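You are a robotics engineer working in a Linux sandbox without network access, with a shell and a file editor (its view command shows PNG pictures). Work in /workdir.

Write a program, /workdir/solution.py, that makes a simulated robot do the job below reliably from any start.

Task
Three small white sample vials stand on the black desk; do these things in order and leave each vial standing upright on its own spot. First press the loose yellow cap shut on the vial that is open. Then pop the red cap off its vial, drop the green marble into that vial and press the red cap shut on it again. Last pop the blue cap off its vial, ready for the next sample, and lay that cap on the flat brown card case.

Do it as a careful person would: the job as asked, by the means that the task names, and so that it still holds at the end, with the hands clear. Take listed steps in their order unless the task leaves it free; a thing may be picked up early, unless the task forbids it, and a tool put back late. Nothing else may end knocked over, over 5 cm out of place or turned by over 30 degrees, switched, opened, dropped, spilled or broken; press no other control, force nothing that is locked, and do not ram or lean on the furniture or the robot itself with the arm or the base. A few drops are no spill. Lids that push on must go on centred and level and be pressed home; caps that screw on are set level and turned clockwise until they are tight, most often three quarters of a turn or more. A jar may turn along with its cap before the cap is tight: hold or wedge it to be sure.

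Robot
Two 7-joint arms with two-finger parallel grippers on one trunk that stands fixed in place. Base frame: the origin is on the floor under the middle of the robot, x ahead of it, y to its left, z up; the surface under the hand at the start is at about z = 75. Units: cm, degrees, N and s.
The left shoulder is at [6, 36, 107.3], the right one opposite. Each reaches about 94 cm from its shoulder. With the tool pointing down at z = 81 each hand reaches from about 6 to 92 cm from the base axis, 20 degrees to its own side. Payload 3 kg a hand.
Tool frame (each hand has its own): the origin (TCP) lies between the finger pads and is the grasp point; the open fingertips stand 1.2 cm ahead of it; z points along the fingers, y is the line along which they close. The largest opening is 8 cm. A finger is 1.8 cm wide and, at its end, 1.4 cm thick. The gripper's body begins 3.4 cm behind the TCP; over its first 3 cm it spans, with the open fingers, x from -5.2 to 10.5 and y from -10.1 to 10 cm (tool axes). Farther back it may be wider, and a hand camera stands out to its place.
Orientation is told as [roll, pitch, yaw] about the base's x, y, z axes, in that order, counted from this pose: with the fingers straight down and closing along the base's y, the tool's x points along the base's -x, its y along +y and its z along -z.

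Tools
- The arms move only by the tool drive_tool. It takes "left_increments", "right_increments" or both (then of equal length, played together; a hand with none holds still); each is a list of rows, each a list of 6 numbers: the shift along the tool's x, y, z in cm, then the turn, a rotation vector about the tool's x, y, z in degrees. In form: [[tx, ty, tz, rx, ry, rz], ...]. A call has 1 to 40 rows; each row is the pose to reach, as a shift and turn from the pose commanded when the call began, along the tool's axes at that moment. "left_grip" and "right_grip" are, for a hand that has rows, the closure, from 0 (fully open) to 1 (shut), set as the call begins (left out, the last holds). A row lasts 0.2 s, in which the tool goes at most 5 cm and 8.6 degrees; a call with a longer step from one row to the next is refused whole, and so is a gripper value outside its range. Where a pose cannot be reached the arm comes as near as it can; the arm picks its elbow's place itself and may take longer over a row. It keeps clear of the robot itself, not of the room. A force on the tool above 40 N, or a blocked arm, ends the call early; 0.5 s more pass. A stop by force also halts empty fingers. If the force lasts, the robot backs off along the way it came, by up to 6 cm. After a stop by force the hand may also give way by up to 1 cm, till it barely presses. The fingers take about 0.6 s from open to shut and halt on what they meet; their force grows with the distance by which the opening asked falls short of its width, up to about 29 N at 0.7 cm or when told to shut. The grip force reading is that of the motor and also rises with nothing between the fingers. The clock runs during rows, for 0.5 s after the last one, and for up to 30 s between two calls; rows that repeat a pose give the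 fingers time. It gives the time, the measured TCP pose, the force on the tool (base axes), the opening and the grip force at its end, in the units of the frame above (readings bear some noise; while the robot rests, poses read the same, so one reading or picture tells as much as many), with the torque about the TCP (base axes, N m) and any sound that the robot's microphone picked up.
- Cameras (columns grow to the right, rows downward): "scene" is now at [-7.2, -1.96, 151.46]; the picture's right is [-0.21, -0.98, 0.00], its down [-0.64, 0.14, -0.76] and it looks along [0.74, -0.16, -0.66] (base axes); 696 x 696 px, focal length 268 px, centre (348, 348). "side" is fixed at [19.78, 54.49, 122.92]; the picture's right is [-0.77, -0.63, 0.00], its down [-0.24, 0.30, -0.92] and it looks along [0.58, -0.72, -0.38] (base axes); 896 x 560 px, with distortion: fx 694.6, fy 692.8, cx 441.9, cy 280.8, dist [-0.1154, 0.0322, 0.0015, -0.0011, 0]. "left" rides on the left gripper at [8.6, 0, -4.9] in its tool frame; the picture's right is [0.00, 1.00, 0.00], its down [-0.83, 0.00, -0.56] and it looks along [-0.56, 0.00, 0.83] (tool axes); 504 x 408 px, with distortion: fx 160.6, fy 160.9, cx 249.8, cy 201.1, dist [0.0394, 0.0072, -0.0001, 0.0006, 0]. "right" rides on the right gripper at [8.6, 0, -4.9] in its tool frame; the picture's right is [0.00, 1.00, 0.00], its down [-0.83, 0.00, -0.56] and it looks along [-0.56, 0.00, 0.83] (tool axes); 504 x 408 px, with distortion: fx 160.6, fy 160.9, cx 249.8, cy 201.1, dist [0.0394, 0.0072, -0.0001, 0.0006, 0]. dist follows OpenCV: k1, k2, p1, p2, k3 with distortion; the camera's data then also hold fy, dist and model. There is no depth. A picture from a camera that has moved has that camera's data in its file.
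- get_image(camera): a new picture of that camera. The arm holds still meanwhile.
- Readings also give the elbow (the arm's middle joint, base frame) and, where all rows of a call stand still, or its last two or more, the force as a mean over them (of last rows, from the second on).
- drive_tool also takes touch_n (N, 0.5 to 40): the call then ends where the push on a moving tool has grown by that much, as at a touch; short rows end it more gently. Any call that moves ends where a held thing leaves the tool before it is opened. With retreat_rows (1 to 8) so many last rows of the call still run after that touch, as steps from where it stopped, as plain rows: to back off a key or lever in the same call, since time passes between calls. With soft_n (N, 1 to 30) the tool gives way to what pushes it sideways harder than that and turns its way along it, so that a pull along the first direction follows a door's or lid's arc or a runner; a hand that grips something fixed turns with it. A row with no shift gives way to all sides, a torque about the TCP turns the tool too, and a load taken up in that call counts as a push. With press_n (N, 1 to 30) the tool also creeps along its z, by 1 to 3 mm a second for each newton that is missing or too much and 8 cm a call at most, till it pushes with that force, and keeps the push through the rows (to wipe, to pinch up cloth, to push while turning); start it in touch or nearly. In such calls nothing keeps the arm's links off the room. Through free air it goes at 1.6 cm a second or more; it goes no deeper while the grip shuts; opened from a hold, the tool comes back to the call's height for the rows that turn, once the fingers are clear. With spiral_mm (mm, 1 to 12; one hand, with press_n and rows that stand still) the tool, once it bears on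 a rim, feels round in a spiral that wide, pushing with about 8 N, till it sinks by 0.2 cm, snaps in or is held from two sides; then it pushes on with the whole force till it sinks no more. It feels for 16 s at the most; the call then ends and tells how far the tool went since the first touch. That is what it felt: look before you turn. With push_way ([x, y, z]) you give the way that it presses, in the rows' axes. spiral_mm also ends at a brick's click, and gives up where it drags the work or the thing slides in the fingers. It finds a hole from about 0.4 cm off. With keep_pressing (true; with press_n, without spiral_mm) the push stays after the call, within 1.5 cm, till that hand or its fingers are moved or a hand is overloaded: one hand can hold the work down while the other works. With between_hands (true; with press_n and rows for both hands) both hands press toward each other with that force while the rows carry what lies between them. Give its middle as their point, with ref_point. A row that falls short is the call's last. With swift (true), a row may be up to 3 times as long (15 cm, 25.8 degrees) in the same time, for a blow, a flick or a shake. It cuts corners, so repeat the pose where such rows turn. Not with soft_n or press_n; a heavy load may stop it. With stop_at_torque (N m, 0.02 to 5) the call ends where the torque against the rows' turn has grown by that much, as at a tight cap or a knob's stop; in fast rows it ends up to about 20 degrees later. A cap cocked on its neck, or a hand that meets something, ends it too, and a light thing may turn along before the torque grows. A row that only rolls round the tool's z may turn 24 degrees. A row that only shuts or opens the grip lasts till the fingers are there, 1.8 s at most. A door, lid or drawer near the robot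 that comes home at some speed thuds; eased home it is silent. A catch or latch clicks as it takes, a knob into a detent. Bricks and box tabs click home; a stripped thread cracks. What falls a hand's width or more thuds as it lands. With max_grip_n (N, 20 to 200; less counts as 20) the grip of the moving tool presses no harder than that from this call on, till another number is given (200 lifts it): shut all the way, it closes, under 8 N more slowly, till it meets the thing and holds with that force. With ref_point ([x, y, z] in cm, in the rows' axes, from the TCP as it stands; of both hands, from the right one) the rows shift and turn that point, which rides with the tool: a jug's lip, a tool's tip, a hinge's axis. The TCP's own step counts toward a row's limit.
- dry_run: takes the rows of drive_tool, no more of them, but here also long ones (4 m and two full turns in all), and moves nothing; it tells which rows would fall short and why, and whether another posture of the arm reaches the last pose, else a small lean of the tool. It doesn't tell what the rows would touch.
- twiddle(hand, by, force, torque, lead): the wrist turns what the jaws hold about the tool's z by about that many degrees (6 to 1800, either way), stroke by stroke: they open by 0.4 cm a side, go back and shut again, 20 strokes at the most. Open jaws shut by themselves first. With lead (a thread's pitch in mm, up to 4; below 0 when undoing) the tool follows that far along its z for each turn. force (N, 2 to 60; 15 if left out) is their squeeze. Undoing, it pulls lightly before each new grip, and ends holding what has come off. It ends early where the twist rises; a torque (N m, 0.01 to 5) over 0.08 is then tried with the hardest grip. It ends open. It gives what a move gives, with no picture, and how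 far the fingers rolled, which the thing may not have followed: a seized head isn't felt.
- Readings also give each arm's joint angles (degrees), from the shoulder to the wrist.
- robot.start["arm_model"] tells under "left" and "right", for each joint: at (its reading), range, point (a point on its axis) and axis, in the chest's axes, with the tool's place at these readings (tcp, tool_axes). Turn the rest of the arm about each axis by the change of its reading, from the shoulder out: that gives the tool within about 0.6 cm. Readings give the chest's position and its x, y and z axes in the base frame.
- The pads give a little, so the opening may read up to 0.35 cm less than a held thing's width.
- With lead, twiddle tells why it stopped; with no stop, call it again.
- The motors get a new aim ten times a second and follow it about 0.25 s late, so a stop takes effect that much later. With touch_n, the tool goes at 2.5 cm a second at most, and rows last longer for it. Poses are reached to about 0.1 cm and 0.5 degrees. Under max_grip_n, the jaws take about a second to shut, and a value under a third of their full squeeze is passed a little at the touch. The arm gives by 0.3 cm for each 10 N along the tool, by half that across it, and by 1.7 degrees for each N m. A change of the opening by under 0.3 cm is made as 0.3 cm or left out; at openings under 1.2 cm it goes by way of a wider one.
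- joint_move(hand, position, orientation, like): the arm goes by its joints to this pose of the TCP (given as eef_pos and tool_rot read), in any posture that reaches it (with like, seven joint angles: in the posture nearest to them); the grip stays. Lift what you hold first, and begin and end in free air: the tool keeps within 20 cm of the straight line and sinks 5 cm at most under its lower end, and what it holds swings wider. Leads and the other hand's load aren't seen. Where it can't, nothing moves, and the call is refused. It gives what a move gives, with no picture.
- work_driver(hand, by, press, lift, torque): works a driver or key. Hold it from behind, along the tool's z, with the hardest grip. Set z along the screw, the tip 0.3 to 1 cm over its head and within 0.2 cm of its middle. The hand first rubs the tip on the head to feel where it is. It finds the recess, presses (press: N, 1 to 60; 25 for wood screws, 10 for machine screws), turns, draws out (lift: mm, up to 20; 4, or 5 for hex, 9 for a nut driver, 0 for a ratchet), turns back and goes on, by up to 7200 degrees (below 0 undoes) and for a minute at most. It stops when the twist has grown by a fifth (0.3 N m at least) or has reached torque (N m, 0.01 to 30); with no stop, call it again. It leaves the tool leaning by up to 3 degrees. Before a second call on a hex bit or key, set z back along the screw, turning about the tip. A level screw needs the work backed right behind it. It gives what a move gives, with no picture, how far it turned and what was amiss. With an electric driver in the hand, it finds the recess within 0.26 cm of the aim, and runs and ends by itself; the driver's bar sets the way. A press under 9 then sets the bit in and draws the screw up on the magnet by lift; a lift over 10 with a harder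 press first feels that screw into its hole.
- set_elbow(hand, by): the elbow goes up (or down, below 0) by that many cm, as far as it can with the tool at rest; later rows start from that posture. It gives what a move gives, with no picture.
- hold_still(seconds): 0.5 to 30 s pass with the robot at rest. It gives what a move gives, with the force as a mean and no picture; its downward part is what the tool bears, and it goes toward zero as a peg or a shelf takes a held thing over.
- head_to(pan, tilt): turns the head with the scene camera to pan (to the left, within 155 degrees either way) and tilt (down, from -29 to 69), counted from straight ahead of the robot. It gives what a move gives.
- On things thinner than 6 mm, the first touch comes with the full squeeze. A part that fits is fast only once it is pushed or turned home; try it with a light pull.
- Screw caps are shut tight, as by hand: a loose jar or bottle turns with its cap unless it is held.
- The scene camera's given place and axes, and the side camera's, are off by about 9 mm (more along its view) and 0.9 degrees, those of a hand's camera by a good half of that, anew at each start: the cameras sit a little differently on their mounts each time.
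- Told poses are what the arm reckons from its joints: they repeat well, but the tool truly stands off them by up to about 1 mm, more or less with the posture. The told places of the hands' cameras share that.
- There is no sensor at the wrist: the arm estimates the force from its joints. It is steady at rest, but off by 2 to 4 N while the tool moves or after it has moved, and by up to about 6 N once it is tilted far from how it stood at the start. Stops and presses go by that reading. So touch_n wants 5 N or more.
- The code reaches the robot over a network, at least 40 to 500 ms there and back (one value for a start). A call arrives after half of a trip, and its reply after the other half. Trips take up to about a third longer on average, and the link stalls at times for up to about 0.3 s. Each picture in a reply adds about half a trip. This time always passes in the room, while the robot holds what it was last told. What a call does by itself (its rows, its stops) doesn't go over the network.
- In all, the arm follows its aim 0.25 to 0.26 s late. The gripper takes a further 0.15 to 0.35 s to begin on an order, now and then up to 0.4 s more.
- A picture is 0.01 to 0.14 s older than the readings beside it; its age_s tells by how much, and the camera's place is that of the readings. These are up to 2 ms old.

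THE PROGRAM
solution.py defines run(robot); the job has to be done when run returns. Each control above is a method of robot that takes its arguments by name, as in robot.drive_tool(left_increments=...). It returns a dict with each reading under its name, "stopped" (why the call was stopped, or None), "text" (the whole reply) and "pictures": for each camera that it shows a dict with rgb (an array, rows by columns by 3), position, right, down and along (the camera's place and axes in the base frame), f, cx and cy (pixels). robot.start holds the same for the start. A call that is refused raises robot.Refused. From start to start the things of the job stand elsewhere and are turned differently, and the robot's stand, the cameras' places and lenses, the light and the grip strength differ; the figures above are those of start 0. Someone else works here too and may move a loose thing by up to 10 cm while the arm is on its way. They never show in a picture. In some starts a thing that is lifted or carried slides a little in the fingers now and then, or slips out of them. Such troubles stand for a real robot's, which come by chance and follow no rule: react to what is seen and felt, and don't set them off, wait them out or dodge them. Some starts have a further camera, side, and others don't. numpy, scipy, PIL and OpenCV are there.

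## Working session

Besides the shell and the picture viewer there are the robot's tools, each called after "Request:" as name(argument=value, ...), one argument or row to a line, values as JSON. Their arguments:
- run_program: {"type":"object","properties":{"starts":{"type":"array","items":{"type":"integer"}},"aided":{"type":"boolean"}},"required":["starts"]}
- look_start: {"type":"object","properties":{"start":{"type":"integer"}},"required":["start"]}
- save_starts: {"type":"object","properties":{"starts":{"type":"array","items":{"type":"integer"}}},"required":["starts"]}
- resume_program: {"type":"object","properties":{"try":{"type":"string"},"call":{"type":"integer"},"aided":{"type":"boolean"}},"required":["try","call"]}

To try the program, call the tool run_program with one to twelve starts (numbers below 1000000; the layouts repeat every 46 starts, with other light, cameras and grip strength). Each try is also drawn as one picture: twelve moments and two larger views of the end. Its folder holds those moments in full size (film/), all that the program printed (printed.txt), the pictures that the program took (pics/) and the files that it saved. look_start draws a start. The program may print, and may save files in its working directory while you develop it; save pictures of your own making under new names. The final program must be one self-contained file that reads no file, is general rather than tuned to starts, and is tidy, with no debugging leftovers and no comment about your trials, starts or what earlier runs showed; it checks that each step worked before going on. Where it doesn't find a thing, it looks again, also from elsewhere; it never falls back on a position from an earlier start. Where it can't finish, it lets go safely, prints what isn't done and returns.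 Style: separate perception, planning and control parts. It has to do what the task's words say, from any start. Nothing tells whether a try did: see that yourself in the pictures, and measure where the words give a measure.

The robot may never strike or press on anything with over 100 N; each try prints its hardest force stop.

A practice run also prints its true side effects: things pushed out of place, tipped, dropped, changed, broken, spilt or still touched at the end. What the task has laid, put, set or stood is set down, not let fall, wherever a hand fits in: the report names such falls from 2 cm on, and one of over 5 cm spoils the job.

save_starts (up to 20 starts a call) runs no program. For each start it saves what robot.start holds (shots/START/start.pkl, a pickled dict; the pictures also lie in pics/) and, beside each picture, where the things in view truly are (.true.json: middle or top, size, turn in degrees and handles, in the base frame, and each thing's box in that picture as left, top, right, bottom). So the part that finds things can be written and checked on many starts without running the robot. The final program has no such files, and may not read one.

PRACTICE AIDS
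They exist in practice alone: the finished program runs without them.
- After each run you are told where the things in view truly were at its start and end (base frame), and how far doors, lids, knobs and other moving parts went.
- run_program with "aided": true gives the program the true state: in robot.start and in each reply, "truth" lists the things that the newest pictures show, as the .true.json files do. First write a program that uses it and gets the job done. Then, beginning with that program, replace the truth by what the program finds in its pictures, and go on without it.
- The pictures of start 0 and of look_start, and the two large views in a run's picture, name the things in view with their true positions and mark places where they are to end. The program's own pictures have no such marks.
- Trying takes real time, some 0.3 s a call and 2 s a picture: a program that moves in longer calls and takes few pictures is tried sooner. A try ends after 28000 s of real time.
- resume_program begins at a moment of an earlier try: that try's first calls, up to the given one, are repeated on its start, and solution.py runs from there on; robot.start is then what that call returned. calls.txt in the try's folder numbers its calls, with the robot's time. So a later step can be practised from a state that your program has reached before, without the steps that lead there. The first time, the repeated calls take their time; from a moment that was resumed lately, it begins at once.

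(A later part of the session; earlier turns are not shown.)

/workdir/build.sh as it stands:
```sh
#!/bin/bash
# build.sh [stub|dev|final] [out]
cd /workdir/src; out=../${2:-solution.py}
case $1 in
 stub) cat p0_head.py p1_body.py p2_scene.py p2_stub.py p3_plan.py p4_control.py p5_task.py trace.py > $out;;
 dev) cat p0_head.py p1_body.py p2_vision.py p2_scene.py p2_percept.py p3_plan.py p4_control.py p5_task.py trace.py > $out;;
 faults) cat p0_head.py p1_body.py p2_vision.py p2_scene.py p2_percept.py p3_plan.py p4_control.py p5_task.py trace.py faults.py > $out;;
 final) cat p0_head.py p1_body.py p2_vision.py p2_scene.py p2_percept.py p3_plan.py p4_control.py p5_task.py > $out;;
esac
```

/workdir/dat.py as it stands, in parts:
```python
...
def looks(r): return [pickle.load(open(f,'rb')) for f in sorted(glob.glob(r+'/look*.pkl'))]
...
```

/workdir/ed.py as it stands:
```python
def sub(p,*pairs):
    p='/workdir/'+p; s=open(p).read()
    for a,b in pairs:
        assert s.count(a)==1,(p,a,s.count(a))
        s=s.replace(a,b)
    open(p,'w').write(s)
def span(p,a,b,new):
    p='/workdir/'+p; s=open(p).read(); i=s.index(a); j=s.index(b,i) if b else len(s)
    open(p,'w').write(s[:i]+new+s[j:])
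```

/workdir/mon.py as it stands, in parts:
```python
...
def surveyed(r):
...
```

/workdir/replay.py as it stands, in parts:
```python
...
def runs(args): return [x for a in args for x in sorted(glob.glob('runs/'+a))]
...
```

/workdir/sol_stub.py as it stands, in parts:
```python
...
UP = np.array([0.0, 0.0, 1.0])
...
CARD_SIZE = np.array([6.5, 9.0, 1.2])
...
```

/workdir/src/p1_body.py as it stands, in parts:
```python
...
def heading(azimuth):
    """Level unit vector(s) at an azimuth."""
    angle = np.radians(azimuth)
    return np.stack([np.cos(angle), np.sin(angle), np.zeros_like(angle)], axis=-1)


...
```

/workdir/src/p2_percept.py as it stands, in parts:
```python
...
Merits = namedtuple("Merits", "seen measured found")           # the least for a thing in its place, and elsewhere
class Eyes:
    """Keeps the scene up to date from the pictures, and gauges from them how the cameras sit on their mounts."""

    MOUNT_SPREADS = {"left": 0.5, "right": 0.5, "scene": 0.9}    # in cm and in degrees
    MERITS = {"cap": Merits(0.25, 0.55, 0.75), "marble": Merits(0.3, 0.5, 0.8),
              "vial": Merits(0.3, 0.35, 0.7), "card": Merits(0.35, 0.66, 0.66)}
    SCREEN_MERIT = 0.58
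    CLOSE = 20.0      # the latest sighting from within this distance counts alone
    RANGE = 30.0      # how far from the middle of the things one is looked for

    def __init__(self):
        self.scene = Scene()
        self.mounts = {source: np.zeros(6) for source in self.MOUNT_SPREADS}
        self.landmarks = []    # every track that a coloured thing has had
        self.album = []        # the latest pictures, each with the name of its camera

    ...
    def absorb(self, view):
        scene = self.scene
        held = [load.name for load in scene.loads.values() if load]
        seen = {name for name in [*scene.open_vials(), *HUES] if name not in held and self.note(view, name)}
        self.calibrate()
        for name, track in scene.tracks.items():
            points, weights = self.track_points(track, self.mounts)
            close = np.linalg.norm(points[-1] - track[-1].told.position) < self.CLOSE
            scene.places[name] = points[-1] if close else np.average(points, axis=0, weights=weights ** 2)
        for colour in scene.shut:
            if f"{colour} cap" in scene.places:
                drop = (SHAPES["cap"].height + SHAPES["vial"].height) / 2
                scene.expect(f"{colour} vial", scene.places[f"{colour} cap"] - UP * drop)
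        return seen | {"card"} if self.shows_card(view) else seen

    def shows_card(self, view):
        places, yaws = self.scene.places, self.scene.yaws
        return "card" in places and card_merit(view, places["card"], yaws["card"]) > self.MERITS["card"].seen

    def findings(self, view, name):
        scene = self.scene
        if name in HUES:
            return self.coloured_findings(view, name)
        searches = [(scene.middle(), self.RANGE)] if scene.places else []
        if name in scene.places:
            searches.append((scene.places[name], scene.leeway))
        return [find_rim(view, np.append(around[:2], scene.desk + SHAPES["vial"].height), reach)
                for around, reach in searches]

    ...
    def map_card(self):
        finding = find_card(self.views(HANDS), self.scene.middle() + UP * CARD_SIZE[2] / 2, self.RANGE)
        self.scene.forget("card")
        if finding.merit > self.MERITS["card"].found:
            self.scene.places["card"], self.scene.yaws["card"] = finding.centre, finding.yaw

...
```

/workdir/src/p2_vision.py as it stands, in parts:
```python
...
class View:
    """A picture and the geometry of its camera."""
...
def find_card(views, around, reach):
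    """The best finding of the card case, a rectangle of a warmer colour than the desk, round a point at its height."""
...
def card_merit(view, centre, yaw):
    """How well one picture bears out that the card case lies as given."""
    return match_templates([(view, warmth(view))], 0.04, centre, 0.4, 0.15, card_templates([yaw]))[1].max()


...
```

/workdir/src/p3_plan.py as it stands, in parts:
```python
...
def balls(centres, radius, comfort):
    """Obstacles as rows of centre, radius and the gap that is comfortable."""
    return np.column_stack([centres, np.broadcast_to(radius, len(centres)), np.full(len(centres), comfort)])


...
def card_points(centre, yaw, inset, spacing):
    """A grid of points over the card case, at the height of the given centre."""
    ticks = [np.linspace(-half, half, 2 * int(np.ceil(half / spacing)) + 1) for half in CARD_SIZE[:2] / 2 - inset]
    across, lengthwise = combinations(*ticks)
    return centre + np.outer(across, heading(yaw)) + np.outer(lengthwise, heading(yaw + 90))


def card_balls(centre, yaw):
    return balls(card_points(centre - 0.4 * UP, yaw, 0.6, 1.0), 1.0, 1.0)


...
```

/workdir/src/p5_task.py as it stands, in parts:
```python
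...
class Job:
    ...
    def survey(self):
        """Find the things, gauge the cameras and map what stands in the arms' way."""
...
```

```bash
cd /workdir && python - <<'E'
from ed import *
sub('src/p2_percept.py',
('''        return seen | {"card"} if self.shows_card(view) else seen

    def shows_card(self, view):
        places, yaws = self.scene.places, self.scene.yaws
        return "card" in places and card_merit(view, places["card"], yaws["card"]) > self.MERITS["card"].seen
''','''        return seen | {"card"} if "card" in scene.places and self.note_card(view) else seen

    def note_card(self, view):
        """Follow the card case if the picture shows it plainly beside its place; tells if it was seen."""
        places, yaws, merits = self.scene.places, self.scene.yaws, self.MERITS["card"]
        merit = card_merit(view, places["card"], yaws["card"])
        if merit < merits.measured:
            finding = find_card([view], places["card"], self.RANGE / 2.5)
            if finding.merit > merits.found:
                places["card"], merit, yaws["card"] = finding
        return merit > merits.seen
'''),
('"card": Merits(0.35, 0.66, 0.66)}','"card": Merits(0.35, 0.55, 0.85)}'),
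('''    SCREEN_MERIT = 0.58
''','''    CARD_MERIT, SCREEN_MERIT = 0.66, 0.58                        # the least for a finding from many pictures
'''),
('if finding.merit > self.MERITS["card"].found:','if finding.merit > self.CARD_MERIT:'))
E
cat > cr.py <<'E'
from replay import *
import mon
RS=runs(['013*','014*','015*','017*','018*'])
def one(r):
    mon.surveyed(r); al,mounts,mid,o,pl=pickle.load(open(r+'/survey.pkl','rb')); out=[]; true={}
    if 'card' not in pl: return out
    e=Eyes(); L=looks(r); yaw=[d['yaws']['card'] for d in L if d.get('mapped',1) and 'card' in d.get('yaws',{})]
    tyaw=[t['yaw'] for d in L for t in d['truth'] if t['name']=='card case'][0]
    for i,d in enumerate(L):
        true.update(d['got'])
        if i<10 or 'card' not in true: continue
        v=View(d['hand'],d['picture'],mounts[d['hand']]); sc=e.scene; t=time.process_time()
        sc.places['card']=pl['card'].copy(); sc.yaws['card']=tyaw; e.note_card(v)
        if (sc.places['card']!=pl['card']).any(): out.append(('false',r[5:],i,np.linalg.norm((pl['card']-true['card'])[:2]).round(2),np.linalg.norm((sc.places['card']-true['card'])[:2]).round(2)))
        out.append(('t',time.process_time()-t))
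        if 'set_down/carry/drift' in d.get('where',''):
            for k in range(3):
                rng=np.random.default_rng(i+k); p=true['card']+heading(rng.uniform(0,360,1))[0]*rng.uniform(2,10); sc.places['card']=p; sc.yaws['card']=tyaw+rng.uniform(-20,20); s=e.note_card(v)
                out.append(('moved',s,np.linalg.norm((sc.places['card']-true['card'])[:2])))
    return out
if __name__=='__main__':
    import multiprocessing as mp
    X=[x for a in mp.Pool(2).map(one,RS) for x in a]
    print([x for x in X if x[0]=='false']); print('time',np.mean([x[1] for x in X if x[0]=='t']),len(X))
    M=np.array([x[1:] for x in X if x[0]=='moved']); print(len(M),'unseen',(M[:,0]==0).sum(),'seen errs',np.sort(M[M[:,0]==1,1]).round(1))
E
time python cr.py
```

```text
[('false', '018_start4', 50, np.float64(0.15), np.float64(0.85))]
time 0.030648354014994803 2028
93 unseen 60 seen errs [0.2 0.2 0.2 0.2 0.2 0.2 0.2 0.2 0.2 0.3 0.3 0.3 0.4 0.4 0.4 0.5 0.5 0.5 0.6 0.6 0.6 0.6 0.6 0.6 0.6 0.6 0.6 0.6 0.6 0.6 0.6 2.4 2.4]
real	0m35.041s
user	1m5.364s
sys	0m1.649s
```

```bash
cd /workdir && cat > cr2.py <<'E'
from cr import *
def one(r):
    al,mounts,mid,o,pl=pickle.load(open(r+'/survey.pkl','rb')); out=[]; true={}
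    for i,d in enumerate(looks(r)):
        true.update(d['got'])
        if i<10 or 'card' not in true: continue
        v=View(d['hand'],d['picture'],mounts[d['hand']]); rng=np.random.default_rng(i)
        f=find_card([v],true['card']+heading(rng.uniform(0,360,1))[0]*rng.uniform(0,10),12)
        out.append(('set_down/carry/drift' in d.get('where',''),f.merit,np.linalg.norm((f.centre-true['card'])[:2])))
    return out
if __name__=='__main__':
    import multiprocessing as mp
    X=np.array([x for a in mp.Pool(2).map(one,RS) for x in a])
    for k in (0,1):
        C=X[X[:,0]==k][:,1:]
        for lo,hi in ((0,.4),(.4,.5),(.5,.6),(.6,.65),(.65,.7),(.7,.75),(.75,.8),(.8,.85),(.85,1.01)):
            s=C[(C[:,0]>=lo)&(C[:,0]<hi),1]; print(k,lo,len(s),'within 1:',(s<1).sum(),'within 2:',(s<2).sum(),'within 4:',(s<4).sum())
E
time python cr2.py
```

```text
0 0 617 within 1: 20 within 2: 44 within 4: 64
0 0.4 257 within 1: 54 within 2: 66 within 4: 77
0 0.5 237 within 1: 87 within 2: 107 within 4: 115
0 0.6 96 within 1: 41 within 2: 49 within 4: 53
0 0.65 100 within 1: 60 within 2: 69 within 4: 74
0 0.7 112 within 1: 64 within 2: 89 within 4: 95
0 0.75 66 within 1: 43 within 2: 58 within 4: 59
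0 0.8 48 within 1: 39 within 2: 44 within 4: 45
0 0.85 370 within 1: 346 within 2: 366 within 4: 367
1 0 0 within 1: 0 within 2: 0 within 4: 0
1 0.4 1 within 1: 1 within 2: 1 within 4: 1
1 0.5 0 within 1: 0 within 2: 0 within 4: 0
1 0.6 2 within 1: 1 within 2: 2 within 4: 2
1 0.65 2 within 1: 0 within 2: 2 within 4: 2
1 0.7 4 within 1: 2 within 2: 4 within 4: 4
1 0.75 6 within 1: 2 within 2: 4 within 4: 6
1 0.8 7 within 1: 7 within 2: 7 within 4: 7
1 0.85 9 within 1: 9 within 2: 9 within 4: 9
real	0m48.713s
user	1m28.657s
sys	0m3.403s
```

```bash
cd /workdir && python - <<'E'
from ed import *
span('src/p2_percept.py','        return seen | {"card"} if "card" in scene.places and self.note_card','    def findings(self','''        return seen | {"card"} if self.shows_card(view) else seen

    def shows_card(self, view):
        places, yaws = self.scene.places, self.scene.yaws
        return "card" in places and card_merit(view, places["card"], yaws["card"]) > self.MERITS["card"].seen

''')
sub('src/p2_percept.py',
('"card": Merits(0.35, 0.55, 0.85)}','"card": Merits(0.35, 0.66, 0.66)}'),
('''    CARD_MERIT, SCREEN_MERIT = 0.66, 0.58                        # the least for a finding from many pictures
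''','''    SCREEN_MERIT = 0.58
'''),
('if finding.merit > self.CARD_MERIT:','if finding.merit > self.MERITS["card"].found:'))
E
time python replay.py '017*' '018_start4' 2>&1 | cut -c1-200; ./build.sh faults; awk 'length>120' src/p*.py | grep -v "^ *o = self.tablet" | cut -c1-150
```

```text
017_start0 cpu 11 cap 0.10/0.19 vial 0.08/0.13 load 0.09/0.15 marble 0.11/0.12 card 0.11/0.11
017_start11 cpu 13 cap 0.13/0.19 vial 0.10/0.12 load 0.11/0.18 marble 0.13/0.16 card 0.31/0.31
017_start13 cpu 13 cap 0.12/0.19 vial 0.07/0.10 load 0.08/0.18 marble 0.10/0.12 card 0.35/0.35
017_start17 cpu 12 cap 0.14/0.24 vial 0.13/0.16 load 0.11/0.20 marble 0.07/0.08 card 0.30/0.30
  29r MISSED marble (drop_marble/let_go)
  37r target blue cap err [-0.06  0.22 -0.05]
  38r target blue cap err [-0.03  0.22 -0.05]
  39r target blue cap err [-0.04  0.23 -0.05]
  41l target blue cap err [-0.01  0.21 -0.05]
  42l target blue cap err [-0.03  0.23 -0.05]
017_start25 cpu 12 cap 0.09/0.12 vial 0.11/0.15 load 0.08/0.15 marble 0.07/0.08 card 0.43/0.43
  29r MISSED marble (drop_marble/let_go)
017_start27 cpu 15 cap 0.11/0.22 vial 0.05/0.11 load 0.10/0.14 marble 0.08/0.13 card 0.14/0.14
  16r target red cap err [-0.02  0.21 -0.05]
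  29l MISSED marble (drop_marble/let_go)
017_start3 cpu 12 cap 0.13/0.21 vial 0.09/0.12 load 0.11/0.19 marble 0.13/0.17 card 0.28/0.28
017_start5 cpu 12 cap 0.08/0.14 vial 0.06/0.11 load 0.06/0.14 marble 0.08/0.10 card 0.17/0.17
018_start4 cpu 18 cap 0.17/0.27 vial 0.15/0.18 load 0.12/0.28 marble 0.12/0.19 card 0.18/0.18
  13r load err [-0.15  0.17  0.05]
  14r load err [-0.18  0.21  0.05]
  16r target red cap err [ 0.05  0.26 -0.05]
  17r target red cap err [ 0.04  0.23 -0.05]
  18r target red cap err [ 0.02  0.23 -0.05]
  21l target red cap err [ 0.    0.22 -0.05]
                c = 'yellow' if l[2] < 77 else min(('red', 'blue'), key=lambda c: np.linalg.norm(self.lastp[c + ' vial'] - l))
        if load and load.name in got: self.scene.loads[hand] = load._replace(centre=(got[load.name] - pose.position) @ pose.rotation)
        self.scene.furniture = [Box(np.array([88.7, -21.6, 75 + 23.25]) + o * LEVEL + A @ [-.3, 0, 0], np.array([3, 35, 23.25]), A)]
        self.scene.tall = np.array([c + a * w + b * up + k * n for a in np.linspace(-12.9, 12.9, 14) for b in np.linspace(-9.8, 9.8, 10) for k in (-.6
real	1m6.451s
user	1m54.971s
sys	0m3.058s
```

Request:
run_program(
  starts=[4,6,53,64,65,66,67,68,69,70],
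  aided=true,
)

```text
start 4: the program ran to its end; ended at 670 s after 307 calls; force stops 0; side effects: none; picture: runs/019_start4/film.png
truly, at the start (base frame, cm): sample vial middle [66.5, -15.5, 77.0], turned -135.0 degrees; sample vial middle [75.0, 2.8, 77.0], turned -135.0 degrees; marble middle [81.0, 7.7, 75.8], turned 152.0 degrees; sample top [75.0, 2.8, 75.4], turned -135.0 degrees; sample vial middle [67.5, -5.3, 77.0], turned -135.0 degrees; card case middle [78.3, -5.9, 75.6], turned -13.0 degrees; tablet wake button middle [49.2, -41.5, 94.9], slid to -0.0 (shut 0.0, open 0.3); tablet middle [50.1, -33.9, 85.1], turned -121.0 degrees; monitor middle [88.7, -28.7, 98.2], turned -137.0 degrees; monitor power button middle [78.0, -30.4, 76.5], slid to -0.0 (shut 0.0, open 0.3); sample vial lid middle [75.0, 2.8, 79.5], turned -135.0 degrees; sample vial lid middle [75.0, -15.5, 75.4], turned -135.0 degrees; sample vial lid middle [67.5, -5.3, 79.5], turned -135.0 degrees; old phone middle [94.0, 31.8, 133.6], turned -120.0 degrees
truly, at the end (base frame, cm): sample vial middle [66.5, -15.5, 77.0], turned -135.0 degrees; sample vial middle [75.0, 2.9, 77.0], turned -136.0 degrees; marble middle [75.0, 2.9, 76.2], turned 154.0 degrees; sample top [75.0, 2.9, 75.4], turned -136.0 degrees; sample vial middle [67.6, -5.2, 77.0], turned -135.0 degrees; card case middle [78.5, -5.8, 75.6], turned -13.0 degrees; tablet wake button middle [49.2, -41.5, 94.9], slid to -0.0 (shut 0.0, open 0.3); tablet middle [50.1, -33.9, 85.1], turned -121.0 degrees; sample vial lid middle [66.5, -15.5, 79.5], turned -109.0 degrees
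truly, parts that move: tablet wake button slides from 0 (shut) to 3 (open) mm: -0 at the start, -0 to -0 on the way, -0 at the end; monitor power button slides from 0 (shut) to 3 (open) mm: -0 at the start, -0 to -0 on the way, -0 at the end; computer backup button slides from 0 (shut) to 3 (open) mm: -0 at the start, -0 to -0 on the way, -0 at the end; computer power button slides from 0 (shut) to 3 (open) mm: -0 at the start, -0 to -0 on the way, -0 at the end
faults {'drop red cap 2', 'belief card'}
FAULT drop red cap 2
Setback: lost on purpose.
FAULT belief card
   believed at [ 75.4 -11.2  75.6]
Setback: the card is not where it was.
look 48 blue cap off [-0.   0.2 -1.1]
look 49 blue cap off [-0.   0.  -1.1]
look 50 blue cap moved to [76.2 -9.1 75.4]; blue cap off [ 0.8 -0.5 -1.1]
look 51 blue cap off [ 0.6  0.  -1.1]
look 52 blue cap off [ 0.4 -0.  -1.2]
look 53 blue cap off [ 0.4 -0.1 -1.2]
look 54 blue cap off [ 0.5 -0.  -1.1]
look 55 blue cap off [ 0.4  0.1 -1.1]
look 56 blue cap off [ 0.4  0.1 -1.1]
Setback: no way to take the blue cap to its place.
look 57 card off [ 1.  -0.2 -0. ]; blue cap off [ 0.4  0.1 -1.2]
Setback: no way to take the blue cap to its place.
look 58 card off [ 1.  -0.2 -0. ]; blue cap off [ 0.3  0.1 -1.2]
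Setback: no way to take the blue cap to its place.
look 59 card off [ 1.  -0.2 -0. ]; blue cap off [ 0.3  0.1 -1.2]
Setback: no way to take the blue cap to its place.
look 60 card off [ 1.  -0.2 -0. ]; blue cap off [ 0.3  0.1 -1.1]
Setback: no way to take the blue cap to its place.
look 61 card off [ 1.  -0.2 -0. ]; blue cap off [ 0.3  0.1 -1.1]
Setback: no way to take the blue cap to its place.
look 62 card off [ 1.  -0.2 -0. ]; blue cap off [ 0.3  0.1 -1.1]
Not done: lay the blue cap on the card case; see that the vials stand upright.
pick r(155,0); put r(-179,-0); h4; pop l(-80,58) r(85,64); put r(-95,33); h6; pick l(-3,24); put l(-8,24); h6; pick r(-95,33); put r(-24,33); h7; pick r(6,0); put r(32,0); h2; pop l(-45,58) r(120,64); put r(25,48); put r(29,51); h13; put r(10,39); h5
calls 307 robot time 669.6 cpu 117

start 6: the program ran to its end; ended at 452 s after 288 calls; force stops 0; side effects: none; picture: runs/019_start6/film.png
truly, at the start (base frame, cm): sample vial middle [66.5, -8.5, 77.0], turned -135.0 degrees; sample vial middle [75.0, 9.9, 77.0], turned -135.0 degrees; marble middle [85.2, 19.7, 75.8], turned 65.0 degrees; sample top [75.0, 9.9, 75.4], turned -135.0 degrees; sample vial middle [67.5, 1.8, 77.0], turned -135.0 degrees; card case middle [80.1, 0.5, 75.6], turned 20.0 degrees; tablet wake button middle [49.2, -34.4, 94.9], slid to -0.0 (shut 0.0, open 0.3); tablet middle [50.1, -26.8, 85.1], turned -121.0 degrees; sample vial lid middle [75.0, 9.9, 79.5], turned -135.0 degrees; monitor middle [88.7, -21.6, 98.2], turned -137.0 degrees; sample vial lid middle [67.5, 1.8, 79.5], turned -135.0 degrees; skate helmet middle [89.4, 40.0, 81.7], turned -135.0 degrees; old phone middle [94.0, 38.9, 133.6], turned -120.0 degrees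; monitor power button middle [78.0, -23.4, 76.5], slid to -0.0 (shut 0.0, open 0.3); sample vial lid middle [75.0, -8.5, 75.4], turned -135.0 degrees
truly, at the end (base frame, cm): sample vial middle [66.5, -8.4, 77.0], turned -135.0 degrees; sample vial middle [75.1, 9.9, 77.0], turned -134.0 degrees; marble middle [75.1, 9.9, 76.2], turned 68.0 degrees; sample top [75.1, 9.9, 75.4], turned -134.0 degrees; sample vial middle [67.7, 1.9, 77.0], turned -135.0 degrees; card case middle [80.1, 0.5, 75.6], turned 20.0 degrees; tablet wake button middle [49.2, -34.4, 94.9], slid to -0.0 (shut 0.0, open 0.3); tablet middle [50.1, -26.8, 85.1], turned -121.0 degrees; sample vial lid middle [66.5, -8.4, 79.5], turned -108.0 degrees
truly, parts that move: tablet wake button slides from 0 (shut) to 3 (open) mm: -0 at the start, -0 to -0 on the way, -0 at the end; monitor power button slides from 0 (shut) to 3 (open) mm: -0 at the start, -0 to -0 on the way, -0 at the end; computer backup button slides from 0 (shut) to 3 (open) mm: -0 at the start, -0 to -0 on the way, -0 at the end; computer power button slides from 0 (shut) to 3 (open) mm: -0 at the start, -0 to -0 on the way, -0 at the end
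faults {'belief yellow cap', 'belief marble', 'belief blue cap'}
FAULT belief yellow cap
   believed at [ 78.1 -13.6  75.5]
Setback: the yellow cap is not where it was.
FAULT belief marble
   believed at [88.3 14.7 75.8]
Setback: the marble is not where it was.
FAULT belief blue cap
   believed at [70.6 -3.3 79.4]
look 43 blue cap moved to [67.6  2.  79.4]
Setback: the blue cap has moved.
The job is done.
pick r(-61,39); pick r(-116,12); put r(-90,12); h6; pop l(-100,58) r(75,64); put r(-78,33); NOFERRY; pick l(4,42); pick l(30,46); put l(33,46); h7; pick l(-98,24); put l(-99,24); h7; pop l(-50,58) r(100,58); pop l(-45,58) r(125,64); put r(-28,46); put r(-28,46); h6
calls 288 robot time 452.0 cpu 79

start 53: the program ran to its end; ended at 372 s after 242 calls; force stops 0; side effects: none; picture: runs/019_start53/film.png
truly, at the start (base frame, cm): sample vial middle [66.5, -8.5, 77.0], turned -135.0 degrees; sample vial middle [75.0, 9.9, 77.0], turned -135.0 degrees; marble middle [71.5, -3.3, 75.8], turned 97.0 degrees; sample top [75.0, 9.9, 75.4], turned -135.0 degrees; sample vial middle [67.5, 1.8, 77.0], turned -135.0 degrees; card case middle [87.5, 9.1, 75.6], turned -37.0 degrees; tablet wake button middle [49.2, -34.4, 94.9], slid to -0.0 (shut 0.0, open 0.3); tablet middle [50.1, -26.8, 85.1], turned -121.0 degrees; monitor middle [88.7, -21.6, 98.2], turned -137.0 degrees; sample vial lid middle [67.5, 1.8, 79.5], turned -135.0 degrees; sample vial lid middle [75.0, 9.9, 79.5], turned -135.0 degrees; monitor power button middle [78.0, -23.4, 76.5], slid to -0.0 (shut 0.0, open 0.3); sample vial lid middle [75.0, -8.5, 75.4], turned -135.0 degrees
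truly, at the end (base frame, cm): sample vial middle [66.4, -8.5, 77.0], turned -135.0 degrees; sample vial middle [75.0, 9.7, 77.0], turned -136.0 degrees; marble middle [75.0, 9.7, 76.2], turned 120.0 degrees; sample top [75.0, 9.7, 75.4], turned -136.0 degrees; sample vial middle [67.5, 1.7, 77.0], turned -135.0 degrees; card case middle [87.6, 9.1, 75.6], turned -37.0 degrees; tablet wake button middle [49.2, -34.4, 94.9], slid to -0.0 (shut 0.0, open 0.3); tablet middle [50.1, -26.8, 85.1], turned -121.0 degrees; sample vial lid middle [66.4, -8.5, 79.5], turned -168.0 degrees
truly, parts that move: tablet wake button slides from 0 (shut) to 3 (open) mm: -0 at the start, -0 to -0 on the way, -0 at the end; monitor power button slides from 0 (shut) to 3 (open) mm: -0 at the start, -0 to -0 on the way, -0 at the end; computer backup button slides from 0 (shut) to 3 (open) mm: -0 at the start, -0 to -0 on the way, -0 at the end; computer power button slides from 0 (shut) to 3 (open) mm: -0 at the start, -0 to -0 on the way, -0 at the end
faults set()
look 22 red cap slid [-0.   -0.13 -0.27]
look 43 blue cap slid [-0.   -0.16 -0.24]
The job is done.
pick r(-44,24); put r(-78,24); h7; pop l(-90,58) r(75,64); put r(40,44); h6; pick l(95,0); put l(117,0); h4; pick l(42,39); put l(57,39); h7; pop l(-45,58) r(120,64); put r(17,44); put r(17,44); NOFERRY
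calls 242 robot time 371.6 cpu 58

start 64: the program ran to its end; ended at 531 s after 265 calls; force stops 0; side effects: none; picture: runs/019_start64/film.png
truly, at the start (base frame, cm): sample vial middle [62.9, -12.0, 77.0], turned -135.0 degrees; sample vial middle [71.4, 6.4, 77.0], turned -135.0 degrees; marble middle [91.1, 9.1, 75.8], turned 150.0 degrees; sample top [71.4, 6.4, 75.4], turned -135.0 degrees; sample vial middle [64.0, -1.8, 77.0], turned -135.0 degrees; card case middle [78.8, -7.7, 75.6], turned 180.0 degrees; tablet wake button middle [45.6, -37.9, 94.9], slid to -0.0 (shut 0.0, open 0.3); tablet middle [46.6, -30.3, 85.1], turned -121.0 degrees; monitor middle [85.2, -25.1, 98.2], turned -137.0 degrees; monitor power button middle [74.5, -26.9, 76.5], slid to -0.0 (shut 0.0, open 0.3); sample vial lid middle [71.4, -12.0, 75.4], turned -135.0 degrees; sample vial lid middle [71.4, 6.4, 79.5], turned -135.0 degrees; sample vial lid middle [64.0, -1.8, 79.5], turned -135.0 degrees; skate helmet middle [85.9, 36.4, 81.7], turned -135.0 degrees; old phone middle [90.5, 35.4, 133.6], turned -120.0 degrees; spiky ball middle [80.8, 54.7, 78.2], turned -135.0 degrees
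truly, at the end (base frame, cm): sample vial middle [62.9, -11.9, 77.0], turned -135.0 degrees; sample vial middle [71.4, 6.4, 77.0], turned -135.0 degrees; marble middle [71.4, 6.4, 76.2], turned 159.0 degrees; sample top [71.4, 6.4, 75.4], turned -135.0 degrees; sample vial middle [63.9, -1.8, 77.0], turned -135.0 degrees; card case middle [78.9, -7.7, 75.6], turned 180.0 degrees; tablet wake button middle [45.6, -37.9, 94.9], slid to -0.0 (shut 0.0, open 0.3); tablet middle [46.6, -30.3, 85.1], turned -121.0 degrees; sample vial lid middle [62.9, -11.9, 79.5], turned -57.0 degrees; monitor middle [85.2, -25.1, 98.2], turned -137.0 degrees; monitor power button middle [74.5, -26.9, 76.5], slid to -0.0 (shut 0.0, open 0.3)
truly, parts that move: tablet wake button slides from 0 (shut) to 3 (open) mm: -0 at the start, -0 to -0 on the way, -0 at the end; monitor power button slides from 0 (shut) to 3 (open) mm: -0 at the start, -0 to -0 on the way, -0 at the end; computer backup button slides from 0 (shut) to 3 (open) mm: -0 at the start, -0 to -0 on the way, -0 at the end; computer power button slides from 0 (shut) to 3 (open) mm: -0 at the start, -0 to -0 on the way, -0 at the end
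faults set()
call 60 close_vial/carry2/carry/go/glide stopped in row 11 (right hand): the held thing left the tool; the commanded pose is now the measured one
Setback: a move was cut short (stopped in row 11 (right hand): the held thing left the tool; the commanded pose is now the measured one).
call 235 open_vial/set_down/carry2/carry/move stopped in row 3 (right hand): the held thing left the tool; the commanded pose is now the measured one
Setback: a move was cut short (stopped in row 3 (right hand): the held thing left the tool; the commanded pose is now the measured one).
The job is done.
pick r(146,12); put r(173,12); h6; pick r(134,12); put r(-163,12); h2; pop l(-85,58) r(85,64); put r(58,44); h6; pick l(-18,44); put l(-6,33); h7; pick r(58,42); put r(63,42); h7; pop l(-45,58) r(120,64); put r(-45,51); put r(-45,51); h6; pick r(-20,39); put r(-21,39); h5
calls 265 robot time 530.9 cpu 88

start 65: the program ran to its end; ended at 444 s after 250 calls; force stops 0; side effects: none; picture: runs/019_start65/film.png
truly, at the start (base frame, cm): sample vial middle [62.9, -12.0, 77.0], turned -135.0 degrees; sample vial middle [71.4, 6.4, 77.0], turned -135.0 degrees; marble middle [79.2, -9.0, 75.8], turned 126.0 degrees; sample top [71.4, 6.4, 75.4], turned -135.0 degrees; sample vial middle [64.0, -1.8, 77.0], turned -135.0 degrees; card case middle [91.4, 10.3, 75.6], turned 25.0 degrees; tablet wake button middle [45.6, -37.9, 94.9], slid to -0.0 (shut 0.0, open 0.3); tablet middle [46.6, -30.3, 85.1], turned -121.0 degrees; sample vial lid middle [71.4, 6.4, 79.5], turned -135.0 degrees; sample vial lid middle [64.0, -1.8, 79.5], turned -135.0 degrees; monitor middle [85.2, -25.1, 98.2], turned -137.0 degrees; monitor power button middle [74.5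, -26.9, 76.5], slid to -0.0 (shut 0.0, open 0.3); sample vial lid middle [71.4, -12.0, 75.4], turned -135.0 degrees; old phone middle [90.5, 35.4, 133.6], turned -120.0 degrees; skate helmet middle [85.9, 36.4, 81.7], turned -135.0 degrees
truly, at the end (base frame, cm): sample vial middle [63.0, -12.0, 77.0], turned -135.0 degrees; sample vial middle [71.6, 6.5, 77.0], turned -135.0 degrees; marble middle [71.6, 6.5, 76.2], turned 157.0 degrees; sample top [71.6, 6.5, 75.4], turned -135.0 degrees; sample vial middle [64.0, -1.7, 77.0], turned -135.0 degrees; card case middle [91.3, 10.3, 75.6], turned 25.0 degrees; tablet wake button middle [45.6, -37.9, 94.9], slid to -0.0 (shut 0.0, open 0.3); tablet middle [46.6, -30.3, 85.1], turned -121.0 degrees; sample vial lid middle [63.0, -12.0, 79.5], turned -168.0 degrees; monitor middle [85.2, -25.1, 98.2], turned -137.0 degrees; monitor power button middle [74.5, -26.9, 76.5], slid to -0.0 (shut 0.0, open 0.3)
truly, parts that move: tablet wake button slides from 0 (shut) to 3 (open) mm: -0 at the start, -0 to -0 on the way, -0 at the end; monitor power button slides from 0 (shut) to 3 (open) mm: -0 at the start, -0 to -0 on the way, -0 at the end; computer backup button slides from 0 (shut) to 3 (open) mm: -0 at the start, -0 to -0 on the way, -0 at the end; computer power button slides from 0 (shut) to 3 (open) mm: -0 at the start, -0 to -0 on the way, -0 at the end
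faults set()
The job is done.
pick r(-46,24); put r(-79,24); h7; pop l(-85,58) r(85,64); put r(58,44); h6; pick r(-34,42); put r(-9,42); h6; pick r(70,33); put r(75,33); h7; pop l(-45,58) r(120,64); put r(106,42); h6; pick l(50,24); put l(13,42); h5
calls 250 robot time 444.2 cpu 66

start 66: the program ran to its end; ended at 384 s after 239 calls; force stops 0; side effects: none; picture: runs/019_start66/film.png
truly, at the start (base frame, cm): sample vial middle [59.4, -8.5, 77.0], turned -135.0 degrees; sample vial middle [67.9, 9.9, 77.0], turned -135.0 degrees; marble middle [67.7, 1.5, 75.8], turned 11.0 degrees; sample top [67.9, 9.9, 75.4], turned -135.0 degrees; sample vial middle [60.5, 1.8, 77.0], turned -135.0 degrees; card case middle [87.3, 7.4, 75.6], turned -165.0 degrees; tablet wake button middle [42.1, -34.4, 94.9], slid to -0.0 (shut 0.0, open 0.3); tablet middle [43.0, -26.8, 85.1], turned -121.0 degrees; sample vial lid middle [67.9, 9.9, 79.5], turned -135.0 degrees; sample vial lid middle [60.5, 1.8, 79.5], turned -135.0 degrees; monitor middle [81.6, -21.6, 98.2], turned -137.0 degrees; sample vial lid middle [67.9, -8.5, 75.4], turned -135.0 degrees; skate helmet middle [82.4, 40.0, 81.7], turned -135.0 degrees; monitor power button middle [71.0, -23.4, 76.5], slid to -0.0 (shut 0.0, open 0.3)
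truly, at the end (base frame, cm): sample vial middle [59.5, -8.5, 77.0], turned -135.0 degrees; sample vial middle [67.8, 10.1, 77.0], turned -136.0 degrees; marble middle [67.8, 10.1, 76.2], turned -22.0 degrees; sample top [67.8, 10.1, 75.4], turned -136.0 degrees; sample vial middle [60.5, 1.7, 77.0], turned -135.0 degrees; card case middle [87.4, 7.4, 75.6], turned -165.0 degrees; tablet wake button middle [42.1, -34.4, 94.9], slid to -0.0 (shut 0.0, open 0.3); tablet middle [43.0, -26.8, 85.1], turned -121.0 degrees; monitor middle [81.6, -21.6, 98.2], turned -137.0 degrees; sample vial lid middle [59.5, -8.5, 79.5], turned -151.0 degrees; monitor power button middle [71.0, -23.4, 76.5], slid to -0.0 (shut 0.0, open 0.3); sample vial lid middle [67.8, 10.1, 79.5], turned -132.0 degrees
truly, parts that move: tablet wake button slides from 0 (shut) to 3 (open) mm: -0 at the start, -0 to -0 on the way, -0 at the end; monitor power button slides from 0 (shut) to 3 (open) mm: -0 at the start, -0 to -0 on the way, -0 at the end; computer backup button slides from 0 (shut) to 3 (open) mm: -0 at the start, -0 to -0 on the way, -0 at the end; computer power button slides from 0 (shut) to 3 (open) mm: -0 at the start, -0 to -0 on the way, -0 at the end
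faults set()
look 33 red cap slid [0.   0.04 0.42]
The job is done.
pick l(-102,33); put l(-118,33); h7; pop l(-85,58) r(85,64); put r(87,51); h6; pick r(145,33); put r(115,33); h5; pick l(115,12); put l(115,12); h6; pop l(-45,58) r(120,64); put r(17,48); put r(17,48); h10
calls 239 robot time 384.1 cpu 55

start 67: the program ran to its end; ended at 528 s after 323 calls; force stops 0; side effects: none; picture: runs/019_start67/film.png
truly, at the start (base frame, cm): sample vial middle [62.9, -12.0, 77.0], turned -135.0 degrees; sample vial middle [71.4, 6.4, 77.0], turned -135.0 degrees; marble middle [79.1, 17.6, 75.8], turned -177.0 degrees; sample top [71.4, 6.4, 75.4], turned -135.0 degrees; sample vial middle [64.0, -1.8, 77.0], turned -135.0 degrees; card case middle [83.1, -2.2, 75.6], turned -164.0 degrees; tablet wake button middle [45.6, -38.0, 94.9], slid to -0.0 (shut 0.0, open 0.3); tablet middle [46.6, -30.3, 85.1], turned -121.0 degrees; sample vial lid middle [71.4, 6.4, 79.5], turned -135.0 degrees; monitor middle [85.2, -25.2, 98.2], turned -137.0 degrees; sample vial lid middle [64.0, -1.8, 79.5], turned -135.0 degrees; sample vial lid middle [71.4, -12.0, 75.4], turned -135.0 degrees; monitor power button middle [74.5, -26.9, 76.5], slid to -0.0 (shut 0.0, open 0.3); skate helmet middle [85.9, 36.4, 81.7], turned -135.0 degrees; old phone middle [90.5, 35.4, 133.6], turned -120.0 degrees
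truly, at the end (base frame, cm): sample vial middle [62.8, -11.9, 77.0], turned -135.0 degrees; sample vial middle [71.5, 6.3, 77.0], turned -134.0 degrees; marble middle [71.5, 6.3, 76.2], turned 162.0 degrees; sample top [71.5, 6.3, 75.4], turned -134.0 degrees; sample vial middle [63.9, -1.8, 77.0], turned -135.0 degrees; card case middle [84.0, -1.8, 75.6], turned -166.0 degrees; tablet wake button middle [45.6, -38.0, 94.9], slid to -0.0 (shut 0.0, open 0.3); tablet middle [46.6, -30.3, 85.1], turned -121.0 degrees; sample vial lid middle [62.8, -11.9, 79.5], turned -168.0 degrees; monitor middle [85.2, -25.2, 98.2], turned -137.0 degrees; monitor power button middle [74.5, -26.9, 76.5], slid to -0.0 (shut 0.0, open 0.3)
truly, parts that move: tablet wake button slides from 0 (shut) to 3 (open) mm: -0 at the start, -0 to -0 on the way, -0 at the end; monitor power button slides from 0 (shut) to 3 (open) mm: -0 at the start, -0 to -0 on the way, -0 at the end; computer backup button slides from 0 (shut) to 3 (open) mm: -0 at the start, -0 to -0 on the way, -0 at the end; computer power button slides from 0 (shut) to 3 (open) mm: -0 at the start, -0 to -0 on the way, -0 at the end
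faults {'belief card', 'drop red cap 2'}
FAULT drop red cap 2
Setback: lost on purpose.
FAULT belief card
   believed at [77.2 -2.4 75.6]
Setback: the card is not where it was.
look 60 blue cap slid [ 0.    0.06 -0.28]
The job is done.
pick r(-46,24); put r(-79,24); h7; pop l(-95,58) r(75,64); put r(40,39); h6; pick l(40,46); put l(30,46); h7; pick l(50,24); put l(66,24); h7; pick r(-27,12); put r(-21,12); h6; pop l(-45,58) r(120,64); put r(-18,51); put r(-18,48); h6; put r(-43,42); h4; pick l(-12,24); put l(-14,24); h3
calls 323 robot time 528.3 cpu 97

start 68: the program ran to its end; ended at 414 s after 248 calls; force stops 0; side effects: none; picture: runs/019_start68/film.png
truly, at the start (base frame, cm): sample vial middle [59.4, -8.5, 77.0], turned -135.0 degrees; sample vial middle [67.9, 9.9, 77.0], turned -135.0 degrees; marble middle [90.2, 13.0, 75.8], turned 162.0 degrees; sample top [67.9, 9.9, 75.4], turned -135.0 degrees; sample vial middle [60.5, 1.8, 77.0], turned -135.0 degrees; card case middle [80.7, 1.4, 75.6], turned -56.0 degrees; tablet wake button middle [42.1, -34.4, 94.9], slid to -0.0 (shut 0.0, open 0.3); tablet middle [43.0, -26.8, 85.1], turned -121.0 degrees; monitor middle [81.6, -21.6, 98.2], turned -137.0 degrees; monitor power button middle [71.0, -23.4, 76.5], slid to -0.0 (shut 0.0, open 0.3); sample vial lid middle [67.9, -8.5, 75.4], turned -135.0 degrees; sample vial lid middle [60.5, 1.8, 79.5], turned -135.0 degrees; sample vial lid middle [67.9, 9.9, 79.5], turned -135.0 degrees
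truly, at the end (base frame, cm): sample vial middle [59.4, -8.5, 77.0], turned -135.0 degrees; sample vial middle [67.7, 9.9, 77.0], turned -135.0 degrees; marble middle [67.6, 9.9, 76.2], turned 174.0 degrees; sample top [67.7, 9.9, 75.4], turned -135.0 degrees; sample vial middle [60.5, 1.8, 77.0], turned -135.0 degrees; card case middle [80.7, 1.4, 75.6], turned -56.0 degrees; tablet wake button middle [42.1, -34.4, 94.9], slid to -0.0 (shut 0.0, open 0.3); tablet middle [43.0, -26.8, 85.1], turned -121.0 degrees; monitor middle [81.6, -21.6, 98.2], turned -137.0 degrees; sample vial lid middle [59.4, -8.5, 79.5], turned -151.0 degrees; monitor power button middle [71.0, -23.4, 76.5], slid to -0.0 (shut 0.0, open 0.3); sample vial lid middle [67.7, 9.9, 79.5], turned 169.0 degrees
truly, parts that move: tablet wake button slides from 0 (shut) to 3 (open) mm: -0 at the start, -0 to -0 on the way, -0 at the end; monitor power button slides from 0 (shut) to 3 (open) mm: -0 at the start, -0 to -0 on the way, -0 at the end; computer backup button slides from 0 (shut) to 3 (open) mm: -0 at the start, -0 to -0 on the way, -0 at the end; computer power button slides from 0 (shut) to 3 (open) mm: -0 at the start, -0 to -0 on the way, -0 at the end
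faults set()
The job is done.
pick l(-102,33); put l(-118,33); h7; pop l(-85,58) r(85,64); put r(37,42); h6; pick l(-6,39); put l(-5,24); h7; pick r(121,24); put r(115,24); h7; pop l(-45,58) r(120,64); put r(-28,51); put r(-28,51); h6
calls 248 robot time 413.9 cpu 62

start 69: the program ran to its end; ended at 487 s after 250 calls; force stops 0; side effects: none; picture: runs/019_start69/film.png
truly, at the start (base frame, cm): sample vial middle [66.5, -15.6, 77.0], turned -135.0 degrees; sample vial middle [75.0, 2.8, 77.0], turned -135.0 degrees; marble middle [82.2, 10.0, 75.8], turned -70.0 degrees; sample top [75.0, 2.8, 75.4], turned -135.0 degrees; sample vial middle [67.5, -5.3, 77.0], turned -135.0 degrees; card case middle [82.6, -6.1, 75.6], turned -140.0 degrees; tablet wake button middle [49.2, -41.5, 94.9], slid to -0.0 (shut 0.0, open 0.3); tablet middle [50.1, -33.9, 85.1], turned -121.0 degrees; monitor middle [88.7, -28.7, 98.2], turned -137.0 degrees; sample vial lid middle [67.5, -5.3, 79.5], turned -135.0 degrees; sample vial lid middle [75.0, 2.8, 79.5], turned -135.0 degrees; sample vial lid middle [75.0, -15.6, 75.4], turned -135.0 degrees; monitor power button middle [78.0, -30.4, 76.5], slid to -0.0 (shut 0.0, open 0.3); skate helmet middle [89.4, 32.9, 81.7], turned -135.0 degrees
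truly, at the end (base frame, cm): sample vial middle [66.5, -15.5, 77.0], turned -135.0 degrees; sample vial middle [75.0, 2.7, 77.0], turned -136.0 degrees; marble middle [74.9, 2.7, 76.2], turned -65.0 degrees; sample top [75.0, 2.7, 75.4], turned -136.0 degrees; sample vial middle [67.6, -5.4, 77.0], turned -135.0 degrees; card case middle [82.6, -6.1, 75.6], turned -140.0 degrees; tablet wake button middle [49.2, -41.5, 94.9], slid to -0.0 (shut 0.0, open 0.3); tablet middle [50.1, -33.9, 85.1], turned -121.0 degrees; sample vial lid middle [66.5, -15.5, 79.5], turned 179.0 degrees
truly, parts that move: tablet wake button slides from 0 (shut) to 3 (open) mm: -0 at the start, -0 to -0 on the way, -0 at the end; monitor power button slides from 0 (shut) to 3 (open) mm: -0 at the start, -0 to -0 on the way, -0 at the end; computer backup button slides from 0 (shut) to 3 (open) mm: -0 at the start, -0 to -0 on the way, -0 at the end; computer power button slides from 0 (shut) to 3 (open) mm: -0 at the start, -0 to -0 on the way, -0 at the end
faults set()
look 28 marble slid [-0.   -0.26  0.03]
The job is done.
pick r(-37,33); put r(-83,33); h7; pop l(-80,58) r(85,64); put r(-82,33); h6; pick l(35,24); put l(40,24); h7; pick l(-5,24); put l(4,24); h6; pop l(-45,58) r(120,64); put r(-21,48); put r(-21,48); h6
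calls 250 robot time 486.7 cpu 63

start 70: the program ran to its end; ended at 412 s after 260 calls; force stops 0; side effects: none; picture: runs/019_start70/film.png
truly, at the start (base frame, cm): sample vial middle [62.9, -12.0, 77.0], turned -135.0 degrees; sample vial middle [71.4, 6.4, 77.0], turned -135.0 degrees; marble middle [78.3, 5.1, 75.8], turned 119.0 degrees; sample top [71.4, 6.4, 75.4], turned -135.0 degrees; sample vial middle [64.0, -1.8, 77.0], turned -135.0 degrees; card case middle [88.8, 10.7, 75.6], turned -76.0 degrees; tablet wake button middle [45.6, -38.0, 94.9], slid to -0.0 (shut 0.0, open 0.3); monitor middle [85.2, -25.2, 98.2], turned -137.0 degrees; tablet middle [46.6, -30.3, 85.1], turned -121.0 degrees; sample vial lid middle [71.4, 6.4, 79.5], turned -135.0 degrees; sample vial lid middle [64.0, -1.8, 79.5], turned -135.0 degrees; skate helmet middle [85.9, 36.4, 81.7], turned -135.0 degrees; monitor power button middle [74.5, -26.9, 76.5], slid to -0.0 (shut 0.0, open 0.3); sample vial lid middle [71.4, -12.0, 75.4], turned -135.0 degrees; spiky ball middle [80.8, 54.7, 78.2], turned -135.0 degrees; old phone middle [90.5, 35.4, 133.6], turned -120.0 degrees
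truly, at the end (base frame, cm): sample vial middle [62.9, -11.9, 77.0], turned -135.0 degrees; sample vial middle [71.4, 6.4, 77.0], turned -134.0 degrees; marble middle [71.5, 6.5, 76.2], turned 129.0 degrees; sample top [71.4, 6.4, 75.4], turned -134.0 degrees; sample vial middle [64.0, -1.7, 77.0], turned -135.0 degrees; card case middle [88.8, 10.7, 75.6], turned -76.0 degrees; tablet wake button middle [45.6, -38.0, 94.9], slid to -0.0 (shut 0.0, open 0.3); tablet middle [46.6, -30.3, 85.1], turned -121.0 degrees; sample vial lid middle [62.9, -11.9, 79.5], turned -168.0 degrees; monitor middle [85.2, -25.2, 98.2], turned -137.0 degrees; monitor power button middle [74.5, -26.9, 76.5], slid to -0.0 (shut 0.0, open 0.3)
truly, parts that move: tablet wake button slides from 0 (shut) to 3 (open) mm: -0 at the start, -0 to -0 on the way, -0 at the end; monitor power button slides from 0 (shut) to 3 (open) mm: -0 at the start, -0 to -0 on the way, -0 at the end; computer backup button slides from 0 (shut) to 3 (open) mm: -0 at the start, -0 to -0 on the way, -0 at the end; computer power button slides from 0 (shut) to 3 (open) mm: -0 at the start, -0 to -0 on the way, -0 at the end
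faults set()
The job is done.
pick r(-46,24); put r(-79,24); h7; pop l(-90,58) r(75,64); put r(33,44); h7; pick l(31,12); put l(42,12); h6; pick l(-18,24); put l(-6,24); h7; pop l(-45,58) r(120,64); put r(26,44); h13; pick l(37,33); put l(12,39); h5
calls 260 robot time 412.0 cpu 70
```

```bash
cd /workdir && rm -rf src_bak5 && cp -r src src_bak5 && python - <<'E'
from ed import *
sub('src/p3_plan.py',
('''    return balls(card_points(centre - 0.4 * UP, yaw, 0.6, 1.0), 1.0, 1.0)''',
 '''    return balls(card_points(centre, yaw, CARD_SIZE[2] / 2, 0.8), CARD_SIZE[2] / 2, 1.2)'''))
E
ls runs/019_start64 | grep -v look; ls runs/019_start64/pics | tail -8; ls runs/019_start64/film; tail -3 runs/019_start64/calls.txt; cat runs/019_start64/pics/$(ls runs/019_start64/pics | grep json | tail -1)
```

```text
calls.txt
film
film.png
pics
printed.txt
solution.py
start.pkl
trace.txt
290_right.json
290_right.png
293_right.json
293_right.png
299_right.json
299_right.png
304_right.json
304_right.png
00_0s.png
01_22s.png
02_46s.png
03_70s.png
04_99s.png
05_131s.png
06_166s.png
07_209s.png
08_270s.png
09_339s.png
10_439s.png
11_531s.png
263 526.8 s joint_move
264 528.6 s joint_move
265 530.9 s joint_move
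{"position": [73.87, -2.86, 111.92], "right": [0.4422, -0.8969, 0.0005], "down": [-0.8945, -0.441, 0.0729], "along": [-0.0651, -0.0327, -0.9973], "f": 160.6, "cx": 249.8, "cy": 201.1, "fy": 160.9, "dist": [0.0394, 0.0072, -0.0001, 0.0006, 0], "model": "radial", "age_s": 0.079}
```

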